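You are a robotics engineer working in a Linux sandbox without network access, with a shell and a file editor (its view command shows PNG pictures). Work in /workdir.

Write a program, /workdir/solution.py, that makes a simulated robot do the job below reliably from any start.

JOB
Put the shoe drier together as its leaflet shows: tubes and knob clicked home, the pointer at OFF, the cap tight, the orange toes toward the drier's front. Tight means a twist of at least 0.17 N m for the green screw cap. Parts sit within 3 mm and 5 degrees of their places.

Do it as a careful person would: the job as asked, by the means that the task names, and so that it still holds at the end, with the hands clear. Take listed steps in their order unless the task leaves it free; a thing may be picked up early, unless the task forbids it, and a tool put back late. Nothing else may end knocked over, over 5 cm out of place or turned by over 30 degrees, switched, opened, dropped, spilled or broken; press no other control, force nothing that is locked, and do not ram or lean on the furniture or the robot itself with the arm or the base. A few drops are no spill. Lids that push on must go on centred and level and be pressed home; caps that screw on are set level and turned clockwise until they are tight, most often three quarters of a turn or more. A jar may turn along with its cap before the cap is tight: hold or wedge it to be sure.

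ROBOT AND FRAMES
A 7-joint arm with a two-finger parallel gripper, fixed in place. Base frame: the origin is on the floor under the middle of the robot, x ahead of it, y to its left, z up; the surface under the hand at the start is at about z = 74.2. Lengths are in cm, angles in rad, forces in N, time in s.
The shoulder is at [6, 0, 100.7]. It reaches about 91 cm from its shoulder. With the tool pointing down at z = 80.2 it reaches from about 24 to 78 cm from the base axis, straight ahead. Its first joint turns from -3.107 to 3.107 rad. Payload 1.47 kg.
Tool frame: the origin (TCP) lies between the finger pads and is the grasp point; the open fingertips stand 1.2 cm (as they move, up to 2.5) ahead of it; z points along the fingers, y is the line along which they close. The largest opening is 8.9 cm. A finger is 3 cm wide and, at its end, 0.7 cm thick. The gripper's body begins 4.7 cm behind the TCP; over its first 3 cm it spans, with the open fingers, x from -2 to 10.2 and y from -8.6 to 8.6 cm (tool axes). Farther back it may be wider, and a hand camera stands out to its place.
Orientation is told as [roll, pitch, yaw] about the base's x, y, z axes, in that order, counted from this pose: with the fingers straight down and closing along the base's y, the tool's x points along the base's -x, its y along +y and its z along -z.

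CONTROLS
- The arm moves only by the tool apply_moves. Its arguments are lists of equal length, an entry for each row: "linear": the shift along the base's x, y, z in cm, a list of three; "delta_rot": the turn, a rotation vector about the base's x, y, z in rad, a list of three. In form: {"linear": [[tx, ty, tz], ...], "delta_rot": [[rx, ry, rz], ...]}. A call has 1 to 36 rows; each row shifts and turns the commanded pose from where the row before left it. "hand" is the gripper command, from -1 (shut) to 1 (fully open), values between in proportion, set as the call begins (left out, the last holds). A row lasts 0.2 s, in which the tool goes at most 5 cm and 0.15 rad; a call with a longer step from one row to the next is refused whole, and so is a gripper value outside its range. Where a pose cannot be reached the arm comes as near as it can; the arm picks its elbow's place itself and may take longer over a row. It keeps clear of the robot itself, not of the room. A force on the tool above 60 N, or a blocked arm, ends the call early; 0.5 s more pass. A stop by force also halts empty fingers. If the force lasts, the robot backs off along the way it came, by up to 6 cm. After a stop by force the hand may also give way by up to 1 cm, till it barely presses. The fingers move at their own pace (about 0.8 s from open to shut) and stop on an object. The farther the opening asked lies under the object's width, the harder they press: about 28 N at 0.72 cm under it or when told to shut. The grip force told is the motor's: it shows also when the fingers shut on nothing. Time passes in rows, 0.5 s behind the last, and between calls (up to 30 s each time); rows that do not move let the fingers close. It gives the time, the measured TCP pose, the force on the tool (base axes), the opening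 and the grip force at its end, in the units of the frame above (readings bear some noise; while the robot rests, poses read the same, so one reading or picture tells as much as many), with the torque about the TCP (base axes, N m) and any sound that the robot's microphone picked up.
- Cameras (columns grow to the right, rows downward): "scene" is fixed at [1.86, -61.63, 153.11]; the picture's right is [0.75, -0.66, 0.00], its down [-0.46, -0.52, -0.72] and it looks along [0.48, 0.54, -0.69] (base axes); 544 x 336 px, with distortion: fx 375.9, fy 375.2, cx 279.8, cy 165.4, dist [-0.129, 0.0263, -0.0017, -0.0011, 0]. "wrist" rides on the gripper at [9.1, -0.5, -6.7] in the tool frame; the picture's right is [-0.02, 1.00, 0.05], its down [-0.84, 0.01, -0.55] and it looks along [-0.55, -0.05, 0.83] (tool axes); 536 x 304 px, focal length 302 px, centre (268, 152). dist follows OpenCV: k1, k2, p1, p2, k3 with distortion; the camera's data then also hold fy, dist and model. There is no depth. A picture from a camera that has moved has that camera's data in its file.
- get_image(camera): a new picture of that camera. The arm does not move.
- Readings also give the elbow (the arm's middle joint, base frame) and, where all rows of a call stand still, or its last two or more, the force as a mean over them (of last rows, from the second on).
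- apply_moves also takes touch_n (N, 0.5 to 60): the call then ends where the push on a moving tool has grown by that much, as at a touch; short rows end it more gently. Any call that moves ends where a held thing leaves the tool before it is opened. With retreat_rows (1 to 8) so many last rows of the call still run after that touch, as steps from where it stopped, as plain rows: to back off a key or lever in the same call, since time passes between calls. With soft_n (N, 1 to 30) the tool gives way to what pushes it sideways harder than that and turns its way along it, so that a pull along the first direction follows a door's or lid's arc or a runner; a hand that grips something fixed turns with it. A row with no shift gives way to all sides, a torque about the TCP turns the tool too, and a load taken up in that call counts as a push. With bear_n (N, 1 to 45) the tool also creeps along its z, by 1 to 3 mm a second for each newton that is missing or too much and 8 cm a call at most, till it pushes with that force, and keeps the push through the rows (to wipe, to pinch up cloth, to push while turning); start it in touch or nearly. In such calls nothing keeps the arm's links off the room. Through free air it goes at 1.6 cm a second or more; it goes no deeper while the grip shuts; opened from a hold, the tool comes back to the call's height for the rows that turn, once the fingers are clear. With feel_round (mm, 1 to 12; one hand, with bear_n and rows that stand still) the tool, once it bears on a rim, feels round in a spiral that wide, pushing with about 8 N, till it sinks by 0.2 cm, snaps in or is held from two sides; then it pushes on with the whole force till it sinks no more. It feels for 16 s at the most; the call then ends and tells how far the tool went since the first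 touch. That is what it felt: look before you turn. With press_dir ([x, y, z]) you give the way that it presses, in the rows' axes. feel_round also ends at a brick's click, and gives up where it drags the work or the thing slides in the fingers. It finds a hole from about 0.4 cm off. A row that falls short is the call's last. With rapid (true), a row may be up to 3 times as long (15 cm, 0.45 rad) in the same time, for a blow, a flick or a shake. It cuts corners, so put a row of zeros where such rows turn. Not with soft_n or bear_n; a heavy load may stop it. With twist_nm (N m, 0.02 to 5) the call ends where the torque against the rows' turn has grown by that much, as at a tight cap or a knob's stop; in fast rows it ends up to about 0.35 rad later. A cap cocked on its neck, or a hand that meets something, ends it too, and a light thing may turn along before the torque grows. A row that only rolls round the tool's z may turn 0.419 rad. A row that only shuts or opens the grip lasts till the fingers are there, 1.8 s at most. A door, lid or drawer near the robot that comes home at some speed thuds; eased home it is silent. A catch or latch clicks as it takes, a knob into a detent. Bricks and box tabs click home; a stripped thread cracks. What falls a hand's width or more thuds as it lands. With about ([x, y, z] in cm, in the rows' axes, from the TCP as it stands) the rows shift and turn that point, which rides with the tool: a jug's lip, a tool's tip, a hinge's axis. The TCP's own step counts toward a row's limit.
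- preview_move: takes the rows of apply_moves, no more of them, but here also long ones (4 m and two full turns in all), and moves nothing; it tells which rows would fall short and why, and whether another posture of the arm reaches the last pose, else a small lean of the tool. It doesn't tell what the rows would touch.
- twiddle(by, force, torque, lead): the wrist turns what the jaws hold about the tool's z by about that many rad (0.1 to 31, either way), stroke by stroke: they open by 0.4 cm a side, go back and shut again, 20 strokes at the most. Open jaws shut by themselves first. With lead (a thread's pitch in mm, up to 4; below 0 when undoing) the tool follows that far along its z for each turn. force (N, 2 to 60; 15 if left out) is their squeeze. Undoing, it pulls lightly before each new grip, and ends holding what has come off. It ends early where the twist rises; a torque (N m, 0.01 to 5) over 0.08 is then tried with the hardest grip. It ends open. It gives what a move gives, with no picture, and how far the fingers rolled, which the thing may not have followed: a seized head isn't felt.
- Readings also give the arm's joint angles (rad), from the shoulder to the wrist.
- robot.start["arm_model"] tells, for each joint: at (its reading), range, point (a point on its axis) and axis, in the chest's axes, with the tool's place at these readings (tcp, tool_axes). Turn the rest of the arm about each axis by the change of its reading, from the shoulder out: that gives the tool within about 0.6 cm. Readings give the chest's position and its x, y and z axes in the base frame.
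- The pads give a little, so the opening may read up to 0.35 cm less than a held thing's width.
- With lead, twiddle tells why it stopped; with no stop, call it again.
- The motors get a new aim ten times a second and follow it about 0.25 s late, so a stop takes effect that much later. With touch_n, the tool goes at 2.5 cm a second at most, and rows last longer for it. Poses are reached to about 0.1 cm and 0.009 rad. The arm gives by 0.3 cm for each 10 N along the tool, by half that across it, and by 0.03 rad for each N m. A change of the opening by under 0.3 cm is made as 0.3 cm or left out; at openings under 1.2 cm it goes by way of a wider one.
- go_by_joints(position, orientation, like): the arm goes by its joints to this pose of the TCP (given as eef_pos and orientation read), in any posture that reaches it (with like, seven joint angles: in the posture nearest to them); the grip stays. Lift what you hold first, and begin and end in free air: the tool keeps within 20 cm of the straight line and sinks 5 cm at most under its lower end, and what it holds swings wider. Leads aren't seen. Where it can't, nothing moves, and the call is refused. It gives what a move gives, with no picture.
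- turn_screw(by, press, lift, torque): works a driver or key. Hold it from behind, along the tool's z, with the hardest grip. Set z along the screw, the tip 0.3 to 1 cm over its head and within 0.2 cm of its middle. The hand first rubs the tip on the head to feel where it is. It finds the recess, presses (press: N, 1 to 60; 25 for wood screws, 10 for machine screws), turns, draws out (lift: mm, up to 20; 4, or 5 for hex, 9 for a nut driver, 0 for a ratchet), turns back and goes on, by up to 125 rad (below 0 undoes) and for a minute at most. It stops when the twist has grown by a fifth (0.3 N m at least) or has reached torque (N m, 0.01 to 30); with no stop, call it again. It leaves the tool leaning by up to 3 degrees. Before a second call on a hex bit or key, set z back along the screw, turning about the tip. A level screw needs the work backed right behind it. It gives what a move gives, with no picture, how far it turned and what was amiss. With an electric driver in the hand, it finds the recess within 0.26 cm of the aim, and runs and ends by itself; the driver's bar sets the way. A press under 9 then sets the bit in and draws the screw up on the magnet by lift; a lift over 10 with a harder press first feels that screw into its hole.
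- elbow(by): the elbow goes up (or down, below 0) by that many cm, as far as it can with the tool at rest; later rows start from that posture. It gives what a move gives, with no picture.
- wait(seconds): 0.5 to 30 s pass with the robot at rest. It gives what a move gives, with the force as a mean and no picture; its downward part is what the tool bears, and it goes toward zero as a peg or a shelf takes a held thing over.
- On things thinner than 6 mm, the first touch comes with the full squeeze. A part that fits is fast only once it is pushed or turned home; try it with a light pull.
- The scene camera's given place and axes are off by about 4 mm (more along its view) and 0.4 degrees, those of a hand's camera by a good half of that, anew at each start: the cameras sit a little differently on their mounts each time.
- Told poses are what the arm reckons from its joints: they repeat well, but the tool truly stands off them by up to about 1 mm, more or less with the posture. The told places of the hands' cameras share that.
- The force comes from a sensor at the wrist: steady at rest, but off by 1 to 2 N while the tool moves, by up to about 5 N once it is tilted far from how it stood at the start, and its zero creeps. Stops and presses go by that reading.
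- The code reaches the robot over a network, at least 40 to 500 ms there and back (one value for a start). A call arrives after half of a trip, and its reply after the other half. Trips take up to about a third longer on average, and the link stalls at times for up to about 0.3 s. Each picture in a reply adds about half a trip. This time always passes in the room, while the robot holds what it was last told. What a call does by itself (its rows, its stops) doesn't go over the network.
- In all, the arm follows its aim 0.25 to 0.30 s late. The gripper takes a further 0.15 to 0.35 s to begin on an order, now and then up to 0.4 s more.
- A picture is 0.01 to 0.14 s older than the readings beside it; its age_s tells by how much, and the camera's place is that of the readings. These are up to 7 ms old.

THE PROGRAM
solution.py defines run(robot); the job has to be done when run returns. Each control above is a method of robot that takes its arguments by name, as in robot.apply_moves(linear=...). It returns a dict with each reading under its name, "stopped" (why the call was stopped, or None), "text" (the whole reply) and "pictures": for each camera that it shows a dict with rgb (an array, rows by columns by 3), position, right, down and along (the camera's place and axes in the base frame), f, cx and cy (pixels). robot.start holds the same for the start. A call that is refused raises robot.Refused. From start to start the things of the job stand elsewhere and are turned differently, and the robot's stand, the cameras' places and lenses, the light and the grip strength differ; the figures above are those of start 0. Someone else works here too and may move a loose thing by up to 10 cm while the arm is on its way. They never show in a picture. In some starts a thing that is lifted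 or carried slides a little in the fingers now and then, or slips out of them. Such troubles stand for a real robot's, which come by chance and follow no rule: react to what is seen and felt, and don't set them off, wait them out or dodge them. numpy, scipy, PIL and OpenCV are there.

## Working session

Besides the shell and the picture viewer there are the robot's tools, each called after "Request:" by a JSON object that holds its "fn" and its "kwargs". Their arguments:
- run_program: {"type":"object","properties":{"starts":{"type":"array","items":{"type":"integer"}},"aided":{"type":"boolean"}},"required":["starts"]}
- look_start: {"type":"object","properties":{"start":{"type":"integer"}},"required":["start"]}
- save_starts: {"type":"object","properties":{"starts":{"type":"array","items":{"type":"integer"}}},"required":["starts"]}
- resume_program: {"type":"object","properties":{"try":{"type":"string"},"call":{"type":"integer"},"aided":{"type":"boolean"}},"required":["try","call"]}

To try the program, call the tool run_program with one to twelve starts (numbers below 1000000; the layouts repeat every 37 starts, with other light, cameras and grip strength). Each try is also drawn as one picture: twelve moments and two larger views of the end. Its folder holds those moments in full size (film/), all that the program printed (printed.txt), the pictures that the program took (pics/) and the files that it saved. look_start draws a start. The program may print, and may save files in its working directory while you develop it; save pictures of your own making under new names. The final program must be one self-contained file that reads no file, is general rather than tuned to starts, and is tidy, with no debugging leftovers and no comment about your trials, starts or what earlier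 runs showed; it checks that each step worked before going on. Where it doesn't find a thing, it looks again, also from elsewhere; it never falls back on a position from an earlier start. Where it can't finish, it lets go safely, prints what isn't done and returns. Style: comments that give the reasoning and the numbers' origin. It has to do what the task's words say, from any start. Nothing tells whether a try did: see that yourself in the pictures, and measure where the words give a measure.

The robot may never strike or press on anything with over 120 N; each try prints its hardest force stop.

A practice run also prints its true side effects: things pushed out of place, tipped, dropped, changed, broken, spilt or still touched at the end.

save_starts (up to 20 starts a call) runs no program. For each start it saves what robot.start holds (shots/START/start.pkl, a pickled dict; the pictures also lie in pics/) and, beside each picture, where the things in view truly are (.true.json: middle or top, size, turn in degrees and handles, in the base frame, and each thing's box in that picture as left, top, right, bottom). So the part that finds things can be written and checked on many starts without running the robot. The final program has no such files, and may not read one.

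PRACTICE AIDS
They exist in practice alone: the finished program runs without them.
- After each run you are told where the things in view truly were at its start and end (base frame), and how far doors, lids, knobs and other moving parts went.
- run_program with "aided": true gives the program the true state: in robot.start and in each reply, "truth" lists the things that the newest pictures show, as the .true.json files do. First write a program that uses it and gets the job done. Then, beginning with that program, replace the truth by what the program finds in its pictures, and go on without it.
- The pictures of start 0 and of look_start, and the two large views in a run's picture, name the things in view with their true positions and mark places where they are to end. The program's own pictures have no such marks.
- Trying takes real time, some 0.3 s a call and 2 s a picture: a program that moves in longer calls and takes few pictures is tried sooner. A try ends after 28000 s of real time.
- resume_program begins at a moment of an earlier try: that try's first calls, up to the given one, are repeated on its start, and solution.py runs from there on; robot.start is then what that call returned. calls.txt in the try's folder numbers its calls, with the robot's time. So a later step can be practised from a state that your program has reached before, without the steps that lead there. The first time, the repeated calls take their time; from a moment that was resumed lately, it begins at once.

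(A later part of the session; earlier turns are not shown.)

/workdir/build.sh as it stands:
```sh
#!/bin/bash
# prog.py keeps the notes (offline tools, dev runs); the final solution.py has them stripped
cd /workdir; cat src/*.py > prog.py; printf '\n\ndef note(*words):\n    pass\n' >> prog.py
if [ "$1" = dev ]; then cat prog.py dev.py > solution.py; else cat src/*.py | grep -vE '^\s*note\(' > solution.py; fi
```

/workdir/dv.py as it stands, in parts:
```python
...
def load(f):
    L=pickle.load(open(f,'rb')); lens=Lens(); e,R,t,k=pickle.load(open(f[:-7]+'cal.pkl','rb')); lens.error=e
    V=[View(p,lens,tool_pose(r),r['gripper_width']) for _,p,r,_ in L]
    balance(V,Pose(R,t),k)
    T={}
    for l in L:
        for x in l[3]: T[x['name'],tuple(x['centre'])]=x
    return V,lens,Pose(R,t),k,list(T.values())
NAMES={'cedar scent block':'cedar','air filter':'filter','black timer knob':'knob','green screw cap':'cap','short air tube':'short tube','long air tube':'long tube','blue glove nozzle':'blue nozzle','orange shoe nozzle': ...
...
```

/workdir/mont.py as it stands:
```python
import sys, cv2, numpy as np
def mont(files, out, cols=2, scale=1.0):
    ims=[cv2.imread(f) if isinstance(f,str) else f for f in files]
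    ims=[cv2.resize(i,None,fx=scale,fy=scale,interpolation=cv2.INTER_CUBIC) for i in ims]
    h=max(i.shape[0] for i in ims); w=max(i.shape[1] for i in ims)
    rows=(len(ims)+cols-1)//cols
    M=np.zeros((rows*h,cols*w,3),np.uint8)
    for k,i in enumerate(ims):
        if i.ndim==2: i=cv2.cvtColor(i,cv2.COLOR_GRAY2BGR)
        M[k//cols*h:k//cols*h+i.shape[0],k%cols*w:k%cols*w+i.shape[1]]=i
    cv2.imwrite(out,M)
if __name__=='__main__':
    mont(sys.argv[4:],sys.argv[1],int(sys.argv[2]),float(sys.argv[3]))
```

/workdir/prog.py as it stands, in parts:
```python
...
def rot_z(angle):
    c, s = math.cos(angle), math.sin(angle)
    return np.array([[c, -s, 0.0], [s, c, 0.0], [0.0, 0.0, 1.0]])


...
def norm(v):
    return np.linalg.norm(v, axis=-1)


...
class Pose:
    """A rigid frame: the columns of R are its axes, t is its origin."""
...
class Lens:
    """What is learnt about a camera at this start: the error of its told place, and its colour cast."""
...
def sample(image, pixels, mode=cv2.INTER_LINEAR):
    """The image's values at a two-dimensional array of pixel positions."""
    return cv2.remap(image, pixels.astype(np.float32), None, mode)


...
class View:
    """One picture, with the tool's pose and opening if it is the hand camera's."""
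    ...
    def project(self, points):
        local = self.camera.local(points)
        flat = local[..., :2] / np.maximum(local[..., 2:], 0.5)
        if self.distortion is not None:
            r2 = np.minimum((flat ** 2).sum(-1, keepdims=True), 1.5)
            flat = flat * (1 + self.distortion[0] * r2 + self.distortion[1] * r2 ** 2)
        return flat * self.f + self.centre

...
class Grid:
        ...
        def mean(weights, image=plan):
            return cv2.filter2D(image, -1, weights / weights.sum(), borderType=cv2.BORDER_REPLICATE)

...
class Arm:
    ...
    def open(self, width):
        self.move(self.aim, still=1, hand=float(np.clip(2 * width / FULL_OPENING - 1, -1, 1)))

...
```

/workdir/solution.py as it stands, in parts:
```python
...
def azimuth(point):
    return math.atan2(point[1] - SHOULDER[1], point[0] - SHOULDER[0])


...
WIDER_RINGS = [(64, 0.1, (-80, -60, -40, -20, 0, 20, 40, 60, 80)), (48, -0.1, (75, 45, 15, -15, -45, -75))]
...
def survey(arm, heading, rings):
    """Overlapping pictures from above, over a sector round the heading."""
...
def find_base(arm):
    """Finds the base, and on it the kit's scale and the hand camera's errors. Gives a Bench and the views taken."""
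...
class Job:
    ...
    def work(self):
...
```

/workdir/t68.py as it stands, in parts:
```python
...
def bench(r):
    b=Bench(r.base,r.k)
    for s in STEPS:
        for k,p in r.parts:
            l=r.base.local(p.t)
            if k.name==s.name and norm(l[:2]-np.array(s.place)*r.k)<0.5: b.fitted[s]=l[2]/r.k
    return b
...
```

View /workdir/v/a.png

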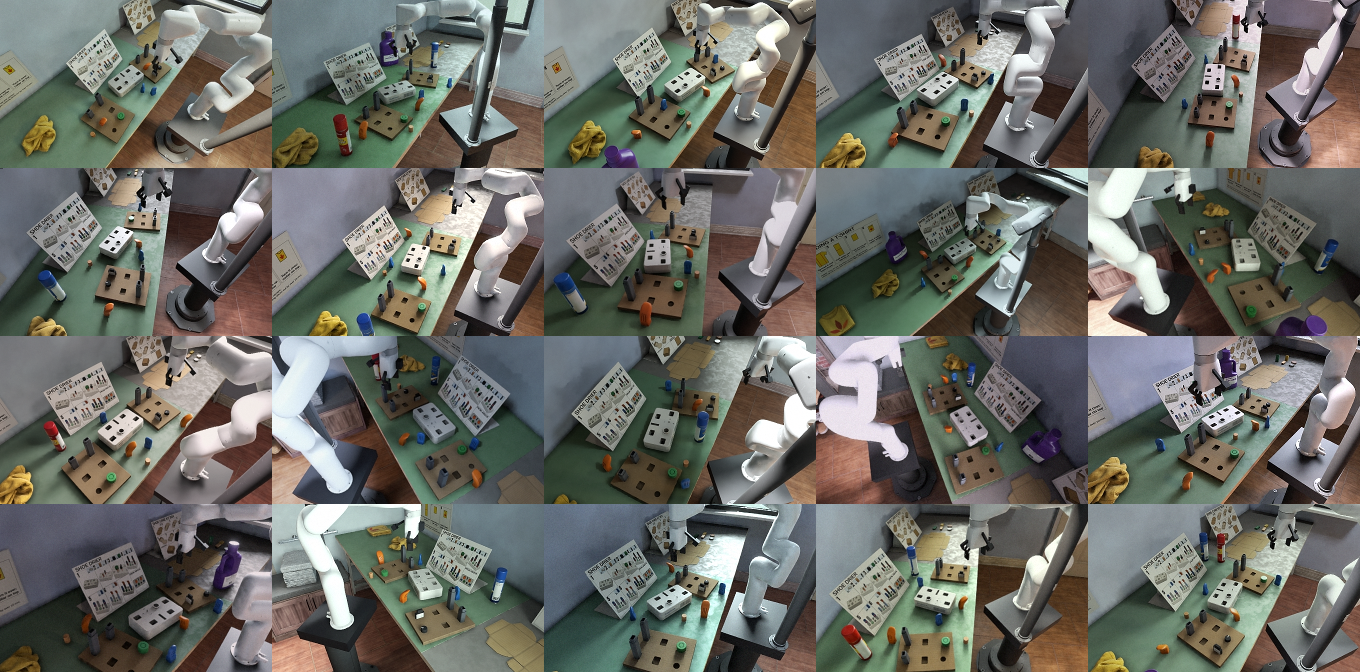

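Request:
{"fn": "save_starts", "kwargs": {"starts": [1020,1021,1022,1023,1024,1025,1026,1027,1028,1029,1030,1031,1032,1033,1034,1035,1036,1037,191,192]}}

```text
shots/1020: start.pkl, pics/000_scene.true.json, pics/000_wrist.true.json
shots/1021: start.pkl, pics/000_scene.true.json, pics/000_wrist.true.json
shots/1022: start.pkl, pics/000_scene.true.json, pics/000_wrist.true.json
shots/1023: start.pkl, pics/000_scene.true.json, pics/000_wrist.true.json
shots/1024: start.pkl, pics/000_scene.true.json, pics/000_wrist.true.json
shots/1025: start.pkl, pics/000_scene.true.json, pics/000_wrist.true.json
shots/1026: start.pkl, pics/000_scene.true.json, pics/000_wrist.true.json
shots/1027: start.pkl, pics/000_scene.true.json, pics/000_wrist.true.json
shots/1028: start.pkl, pics/000_scene.true.json, pics/000_wrist.true.json
shots/1029: start.pkl, pics/000_scene.true.json, pics/000_wrist.true.json
shots/1030: start.pkl, pics/000_scene.true.json, pics/000_wrist.true.json
shots/1031: start.pkl, pics/000_scene.true.json, pics/000_wrist.true.json
shots/1032: start.pkl, pics/000_scene.true.json, pics/000_wrist.true.json
shots/1033: start.pkl, pics/000_scene.true.json, pics/000_wrist.true.json
shots/1034: start.pkl, pics/000_scene.true.json, pics/000_wrist.true.json
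shots/1035: start.pkl, pics/000_scene.true.json, pics/000_wrist.true.json
shots/1036: start.pkl, pics/000_scene.true.json, pics/000_wrist.true.json
shots/1037: start.pkl, pics/000_scene.true.json, pics/000_wrist.true.json
shots/191: start.pkl, pics/000_scene.true.json, pics/000_wrist.true.json
shots/192: start.pkl, pics/000_scene.true.json, pics/000_wrist.true.json
```

Request:
{"fn": "save_starts", "kwargs": {"starts": [1040,1041,1042,1043,1044,1045,1046,1047,1048,1049,1050,1051,1052,1053,1054,1055,1056,1057,1058,1059]}}

```text
shots/1040: start.pkl, pics/000_scene.true.json, pics/000_wrist.true.json
shots/1041: start.pkl, pics/000_scene.true.json, pics/000_wrist.true.json
shots/1042: start.pkl, pics/000_scene.true.json, pics/000_wrist.true.json
shots/1043: start.pkl, pics/000_scene.true.json, pics/000_wrist.true.json
shots/1044: start.pkl, pics/000_scene.true.json, pics/000_wrist.true.json
shots/1045: start.pkl, pics/000_scene.true.json, pics/000_wrist.true.json
shots/1046: start.pkl, pics/000_scene.true.json, pics/000_wrist.true.json
shots/1047: start.pkl, pics/000_scene.true.json, pics/000_wrist.true.json
shots/1048: start.pkl, pics/000_scene.true.json, pics/000_wrist.true.json
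shots/1049: start.pkl, pics/000_scene.true.json, pics/000_wrist.true.json
shots/1050: start.pkl, pics/000_scene.true.json, pics/000_wrist.true.json
shots/1051: start.pkl, pics/000_scene.true.json, pics/000_wrist.true.json
shots/1052: start.pkl, pics/000_scene.true.json, pics/000_wrist.true.json
shots/1053: start.pkl, pics/000_scene.true.json, pics/000_wrist.true.json
shots/1054: start.pkl, pics/000_scene.true.json, pics/000_wrist.true.json
shots/1055: start.pkl, pics/000_scene.true.json, pics/000_wrist.true.json
shots/1056: start.pkl, pics/000_scene.true.json, pics/000_wrist.true.json
shots/1057: start.pkl, pics/000_scene.true.json, pics/000_wrist.true.json
shots/1058: start.pkl, pics/000_scene.true.json, pics/000_wrist.true.json
shots/1059: start.pkl, pics/000_scene.true.json, pics/000_wrist.true.json
```

Request:
{"fn": "save_starts", "kwargs": {"starts": [1060,1061,1062,1063,1064,1065,1066,1067,1068,1069,1070,1071,1072,1073,1074,1075,1076,1077,1078,1079]}}

```text
shots/1060: start.pkl, pics/000_scene.true.json, pics/000_wrist.true.json
shots/1061: start.pkl, pics/000_scene.true.json, pics/000_wrist.true.json
shots/1062: start.pkl, pics/000_scene.true.json, pics/000_wrist.true.json
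shots/1063: start.pkl, pics/000_scene.true.json, pics/000_wrist.true.json
shots/1064: start.pkl, pics/000_scene.true.json, pics/000_wrist.true.json
shots/1065: start.pkl, pics/000_scene.true.json, pics/000_wrist.true.json
shots/1066: start.pkl, pics/000_scene.true.json, pics/000_wrist.true.json
shots/1067: start.pkl, pics/000_scene.true.json, pics/000_wrist.true.json
shots/1068: start.pkl, pics/000_scene.true.json, pics/000_wrist.true.json
shots/1069: start.pkl, pics/000_scene.true.json, pics/000_wrist.true.json
shots/1070: start.pkl, pics/000_scene.true.json, pics/000_wrist.true.json
shots/1071: start.pkl, pics/000_scene.true.json, pics/000_wrist.true.json
shots/1072: start.pkl, pics/000_scene.true.json, pics/000_wrist.true.json
shots/1073: start.pkl, pics/000_scene.true.json, pics/000_wrist.true.json
shots/1074: start.pkl, pics/000_scene.true.json, pics/000_wrist.true.json
shots/1075: start.pkl, pics/000_scene.true.json, pics/000_wrist.true.json
shots/1076: start.pkl, pics/000_scene.true.json, pics/000_wrist.true.json
shots/1077: start.pkl, pics/000_scene.true.json, pics/000_wrist.true.json
shots/1078: start.pkl, pics/000_scene.true.json, pics/000_wrist.true.json
shots/1079: start.pkl, pics/000_scene.true.json, pics/000_wrist.true.json
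```

Request:
{"fn": "save_starts", "kwargs": {"starts": [1080,1081,1082,1083,1084,1085,1086,1087,1088,1089,1090,1091,1092,1093,1094,1095,1096,1097,1098,1099]}}

```text
shots/1080: start.pkl, pics/000_scene.true.json, pics/000_wrist.true.json
shots/1081: start.pkl, pics/000_scene.true.json, pics/000_wrist.true.json
shots/1082: start.pkl, pics/000_scene.true.json, pics/000_wrist.true.json
shots/1083: start.pkl, pics/000_scene.true.json, pics/000_wrist.true.json
shots/1084: start.pkl, pics/000_scene.true.json, pics/000_wrist.true.json
shots/1085: start.pkl, pics/000_scene.true.json, pics/000_wrist.true.json
shots/1086: start.pkl, pics/000_scene.true.json, pics/000_wrist.true.json
shots/1087: start.pkl, pics/000_scene.true.json, pics/000_wrist.true.json
shots/1088: start.pkl, pics/000_scene.true.json, pics/000_wrist.true.json
shots/1089: start.pkl, pics/000_scene.true.json, pics/000_wrist.true.json
shots/1090: start.pkl, pics/000_scene.true.json, pics/000_wrist.true.json
shots/1091: start.pkl, pics/000_scene.true.json, pics/000_wrist.true.json
shots/1092: start.pkl, pics/000_scene.true.json, pics/000_wrist.true.json
shots/1093: start.pkl, pics/000_scene.true.json, pics/000_wrist.true.json
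shots/1094: start.pkl, pics/000_scene.true.json, pics/000_wrist.true.json
shots/1095: start.pkl, pics/000_scene.true.json, pics/000_wrist.true.json
shots/1096: start.pkl, pics/000_scene.true.json, pics/000_wrist.true.json
shots/1097: start.pkl, pics/000_scene.true.json, pics/000_wrist.true.json
shots/1098: start.pkl, pics/000_scene.true.json, pics/000_wrist.true.json
shots/1099: start.pkl, pics/000_scene.true.json, pics/000_wrist.true.json
```

Request:
{"fn": "save_starts", "kwargs": {"starts": [1100,1101,1102,1103,1104,1105,1106,1107,1108,1109,1110,1111,1112,1113,1114,1115,1116,1117,1118,1119]}}

```text
shots/1100: start.pkl, pics/000_scene.true.json, pics/000_wrist.true.json
shots/1101: start.pkl, pics/000_scene.true.json, pics/000_wrist.true.json
shots/1102: start.pkl, pics/000_scene.true.json, pics/000_wrist.true.json
shots/1103: start.pkl, pics/000_scene.true.json, pics/000_wrist.true.json
shots/1104: start.pkl, pics/000_scene.true.json, pics/000_wrist.true.json
shots/1105: start.pkl, pics/000_scene.true.json, pics/000_wrist.true.json
shots/1106: start.pkl, pics/000_scene.true.json, pics/000_wrist.true.json
shots/1107: start.pkl, pics/000_scene.true.json, pics/000_wrist.true.json
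shots/1108: start.pkl, pics/000_scene.true.json, pics/000_wrist.true.json
shots/1109: start.pkl, pics/000_scene.true.json, pics/000_wrist.true.json
shots/1110: start.pkl, pics/000_scene.true.json, pics/000_wrist.true.json
shots/1111: start.pkl, pics/000_scene.true.json, pics/000_wrist.true.json
shots/1112: start.pkl, pics/000_scene.true.json, pics/000_wrist.true.json
shots/1113: start.pkl, pics/000_scene.true.json, pics/000_wrist.true.json
shots/1114: start.pkl, pics/000_scene.true.json, pics/000_wrist.true.json
shots/1115: start.pkl, pics/000_scene.true.json, pics/000_wrist.true.json
shots/1116: start.pkl, pics/000_scene.true.json, pics/000_wrist.true.json
shots/1117: start.pkl, pics/000_scene.true.json, pics/000_wrist.true.json
shots/1118: start.pkl, pics/000_scene.true.json, pics/000_wrist.true.json
shots/1119: start.pkl, pics/000_scene.true.json, pics/000_wrist.true.json
```

Request:
{"fn": "save_starts", "kwargs": {"starts": [1120,1121,1122,1123,1124,1125,1126,1127,1128,1129,1130,1131,1132,1133,1134,1135,1136,1137,1138,1139]}}

```text
shots/1120: start.pkl, pics/000_scene.true.json, pics/000_wrist.true.json
shots/1121: start.pkl, pics/000_scene.true.json, pics/000_wrist.true.json
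shots/1122: start.pkl, pics/000_scene.true.json, pics/000_wrist.true.json
shots/1123: start.pkl, pics/000_scene.true.json, pics/000_wrist.true.json
shots/1124: start.pkl, pics/000_scene.true.json, pics/000_wrist.true.json
shots/1125: start.pkl, pics/000_scene.true.json, pics/000_wrist.true.json
shots/1126: start.pkl, pics/000_scene.true.json, pics/000_wrist.true.json
shots/1127: start.pkl, pics/000_scene.true.json, pics/000_wrist.true.json
shots/1128: start.pkl, pics/000_scene.true.json, pics/000_wrist.true.json
shots/1129: start.pkl, pics/000_scene.true.json, pics/000_wrist.true.json
shots/1130: start.pkl, pics/000_scene.true.json, pics/000_wrist.true.json
shots/1131: start.pkl, pics/000_scene.true.json, pics/000_wrist.true.json
shots/1132: start.pkl, pics/000_scene.true.json, pics/000_wrist.true.json
shots/1133: start.pkl, pics/000_scene.true.json, pics/000_wrist.true.json
shots/1134: start.pkl, pics/000_scene.true.json, pics/000_wrist.true.json
shots/1135: start.pkl, pics/000_scene.true.json, pics/000_wrist.true.json
shots/1136: start.pkl, pics/000_scene.true.json, pics/000_wrist.true.json
shots/1137: start.pkl, pics/000_scene.true.json, pics/000_wrist.true.json
shots/1138: start.pkl, pics/000_scene.true.json, pics/000_wrist.true.json
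shots/1139: start.pkl, pics/000_scene.true.json, pics/000_wrist.true.json
```

Request:
{"fn": "save_starts", "kwargs": {"starts": [1140,1141,1142,1143,1144,1145,1146,1147,1148,1149,1150,1151,1152,1153,1154,1155,1156,1157,1158,1159]}}

```text
shots/1140: start.pkl, pics/000_scene.true.json, pics/000_wrist.true.json
shots/1141: start.pkl, pics/000_scene.true.json, pics/000_wrist.true.json
shots/1142: start.pkl, pics/000_scene.true.json, pics/000_wrist.true.json
shots/1143: start.pkl, pics/000_scene.true.json, pics/000_wrist.true.json
shots/1144: start.pkl, pics/000_scene.true.json, pics/000_wrist.true.json
shots/1145: start.pkl, pics/000_scene.true.json, pics/000_wrist.true.json
shots/1146: start.pkl, pics/000_scene.true.json, pics/000_wrist.true.json
shots/1147: start.pkl, pics/000_scene.true.json, pics/000_wrist.true.json
shots/1148: start.pkl, pics/000_scene.true.json, pics/000_wrist.true.json
shots/1149: start.pkl, pics/000_scene.true.json, pics/000_wrist.true.json
shots/1150: start.pkl, pics/000_scene.true.json, pics/000_wrist.true.json
shots/1151: start.pkl, pics/000_scene.true.json, pics/000_wrist.true.json
shots/1152: start.pkl, pics/000_scene.true.json, pics/000_wrist.true.json
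shots/1153: start.pkl, pics/000_scene.true.json, pics/000_wrist.true.json
shots/1154: start.pkl, pics/000_scene.true.json, pics/000_wrist.true.json
shots/1155: start.pkl, pics/000_scene.true.json, pics/000_wrist.true.json
shots/1156: start.pkl, pics/000_scene.true.json, pics/000_wrist.true.json
shots/1157: start.pkl, pics/000_scene.true.json, pics/000_wrist.true.json
shots/1158: start.pkl, pics/000_scene.true.json, pics/000_wrist.true.json
shots/1159: start.pkl, pics/000_scene.true.json, pics/000_wrist.true.json
```

```bash
cd /workdir; python3 -c "
import json
T=json.load(open('shots/192/pics/000_scene.true.json'))
T=T if isinstance(T,list) else T[list(T)[0]]
for t in T:
    if t['name'] in ('packing insert','shoe drier base','long air tube'): print(t)
"; cat shots/192/pics/000_scene.json
```

```text
{"position": [21.19, 76.88, 137.87], "right": [-0.9292, -0.3696, 0.0], "down": [-0.2082, 0.5235, -0.8262], "along": [0.3053, -0.7677, -0.5634], "f": 372.2, "cx": 273.8, "cy": 164.9, "fy": 371.8, "dist": [-0.1189, 0.0386, 0.0003, 0.0011, 0], "model": "radial", "age_s": 0.03}Traceback (most recent call last):
  File "<string>", line 5, in <module>
    for t in T:
             ^
TypeError: 'float' object is not iterable
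```

```bash
cd /workdir; python3 -c "
import json
T=json.load(open('shots/192/pics/000_scene.true.json'))
print({k:type(v) for k,v in T.items()})
for k,v in T.items():
  if isinstance(v,list):
    for t in v:
      if t['name'] in ('packing insert','shoe drier base','long air tube'): print(k,t)
" | cut -c1-500
```

```text
{'time_s': <class 'float'>, 'things': <class 'list'>}
things {'name': 'shoe drier base', 'centre': [52.5, -0.1, 77.6], 'size': [22.5, 12.9, 6.8], 'yaw': -78.0, 'tilt': 0, 'foot_top_z': [74.2, 81.0], 'box': [240, 144, 301, 211]}
things {'name': 'long air tube', 'centre': [49.8, 41.2, 81.6], 'size': [3.2, 2.5, 13.3], 'yaw': 96.0, 'tilt': 0, 'foot_top_z': [74.9, 88.2], 'box': [189, 250, 215, 305]}
things {'name': 'long air tube', 'centre': [50.8, 31.7, 81.6], 'size': [3.2, 2.5, 13.3], 'yaw': 97.0, 'tilt': 0, 'foot_top_z': [74.9, 88.2], 'box': [211, 215, 231, 268]}
things {'name': 'packing insert', 'centre': [41.6, 35.5, 75.1], 'size': [20.0, 26.6, 1.9], 'yaw': -84.0, 'tilt': 0, 'foot_top_z': [74.2, 76.1], 'box': [172, 242, 330, 347]}
```

```bash
cd /workdir && cat > t71.py <<'EOF'
# lighting scan from the scene picture: ground round each tube against the base's white; tube brightness
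from dv import *
rows=[]
for d in sorted(glob.glob('shots/*'),key=lambda s:int(s[6:])):
    p=json.load(open(d+'/pics/000_scene.json')); p['rgb']=cv2.imread(d+'/pics/000_scene.png')[...,::-1].copy()
    T=json.load(open(d+'/pics/000_scene.true.json'))['things']; v=View(p,Lens())
    B=[t for t in T if t['name']=='shoe drier base']
    if not B: continue
    B=B[0]; k=B['size'][0]/23.6; base=Pose(rot_z(np.radians(B['yaw'])),np.r_[B['centre'][:2],B['foot_top_z'][0]+6*k])
    col=lambda P: np.median(sample(v.rgb,v.project(P)[None])[0],axis=0)+8
    w=col(base(k*np.array([(x,y,0) for x in range(-10,11) for y in (.3,1.2)])))
    warm=[];lit=[];gl=[]
    for t in T:
        if any(n in t['name'] for n in ('tube','filter','knob','cap')) and t['name'] in NAMES:
            a=np.radians(np.arange(0,360,10)); c=col(np.c_[t['centre'][0]+3.3*np.cos(a),t['centre'][1]+3.3*np.sin(a),np.full(36,B['foot_top_z'][0]+2*k)])
            g=c/w; warm.append(.6*np.log(g[0]/g[1])-.8*np.log(g[2]/g[1])); gl.append(g.mean())
            if 'tube' in t['name']: lit.append(col(np.array(t['centre'])+np.random.RandomState(0).uniform(-1,1,(60,3))*[.8,.8,2]).mean()/v.grey.mean())
    wr=cv2.imread(d+'/pics/000_wrist.png').astype(np.float32); g=wr.mean(2)
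    rows.append((int(d[6:]),min(warm),max(warm),max(gl),min(gl),max(lit),g.mean(),np.median(norm(np.diff(wr,axis=1))),np.percentile(np.abs(cv2.Laplacian(g,-1)),99.5)/g.std(),json.load(open(d+'/pics/000_wrist.json'))['f']))
A=np.array(rows); N='n minwarm maxwarm maxlit minlit tube wmean noise sharp f'.split()
print(N); print(A[np.isin(A[:,0],[191,192])]); print(np.percentile(A,[5,50,95],axis=0))
B=A[A[:,0]>=1000]
for j,s in ((1,1),(2,-1),(3,-1),(4,1),(5,-1),(6,1),(6,-1),(7,-1),(8,1),(9,1)):
    o=B[np.argsort(s*B[:,j])[:7]]; print(N[j],s,[(int(r[0]),round(float(r[j]),2)) for r in o])
EOF
python3 t71.py
```

```text
['n', 'minwarm', 'maxwarm', 'maxlit', 'minlit', 'tube', 'wmean', 'noise', 'sharp', 'f']
[[191.      0.212   0.298   0.768   0.378   1.202 101.844   3.      1.101 250.2  ]
 [192.      0.024   0.331   1.223   0.448   0.362  69.769   3.      1.131 244.2  ]]
[[   9.95     0.02     0.218    0.532    0.255    0.424   67.691    1.732    0.813  241.99 ]
 [1059.5      0.139    0.275    0.687    0.354    0.592  102.586    3.       2.095  269.3  ]
 [1149.05     0.227    0.376    0.876    0.463    1.048  139.25     4.583    4.501  301.215]]
minwarm 1 [(1156, -0.04), (1076, -0.02), (1018, -0.01), (1051, -0.01), (1143, 0.02), (1080, 0.03), (1100, 0.03)]
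maxwarm -1 [(1081, 0.51), (1011, 0.46), (1143, 0.43), (1020, 0.43), (1049, 0.42), (1072, 0.41), (1159, 0.41)]
maxlit -1 [(1147, 0.95), (1091, 0.92), (1041, 0.92), (1123, 0.89), (1023, 0.88), (1118, 0.88), (1132, 0.88)]
minlit 1 [(1036, 0.2), (1097, 0.2), (1120, 0.2), (1080, 0.21), (1146, 0.21), (1158, 0.22), (1076, 0.23)]
tube -1 [(1061, 1.34), (1013, 1.33), (1008, 1.33), (1087, 1.31), (1093, 1.25), (1023, 1.2), (1141, 1.15)]
wmean 1 [(1109, 54.55), (1009, 54.88), (1057, 55.08), (1034, 60.58), (1125, 63.76), (1159, 64.23), (1076, 64.27)]
wmean -1 [(1074, 163.55), (1025, 162.34), (1080, 150.13), (1010, 146.1), (1021, 144.19), (1099, 144.05), (1006, 143.44)]
noise -1 [(1100, 5.1), (1084, 4.9), (1061, 4.69), (1079, 4.69), (1157, 4.69), (1133, 4.69), (1113, 4.58)]
sharp 1 [(1146, 0.72), (1021, 0.73), (1053, 0.73), (1054, 0.76), (1085, 0.77), (1104, 0.8), (1136, 0.81)]
f 1 [(1112, 240.3), (1133, 240.3), (1100, 240.7), (1107, 240.9), (1115, 241.2), (1054, 241.2), (1109, 241.4)]
```

```bash
cd /workdir && cat > dev_sv.py <<'EOF'

def _work(self):
    self.bench, views = find_base(self.arm)
    survey(self.arm, azimuth(self.bench.base.t), WIDER_RINGS)
Job.work = _work
_run = lambda robot: Job(robot).work()
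EOF
./build.sh dev && cat dev_sv.py >> solution.py && python3 -m py_compile solution.py
```

```text
(no output)
```

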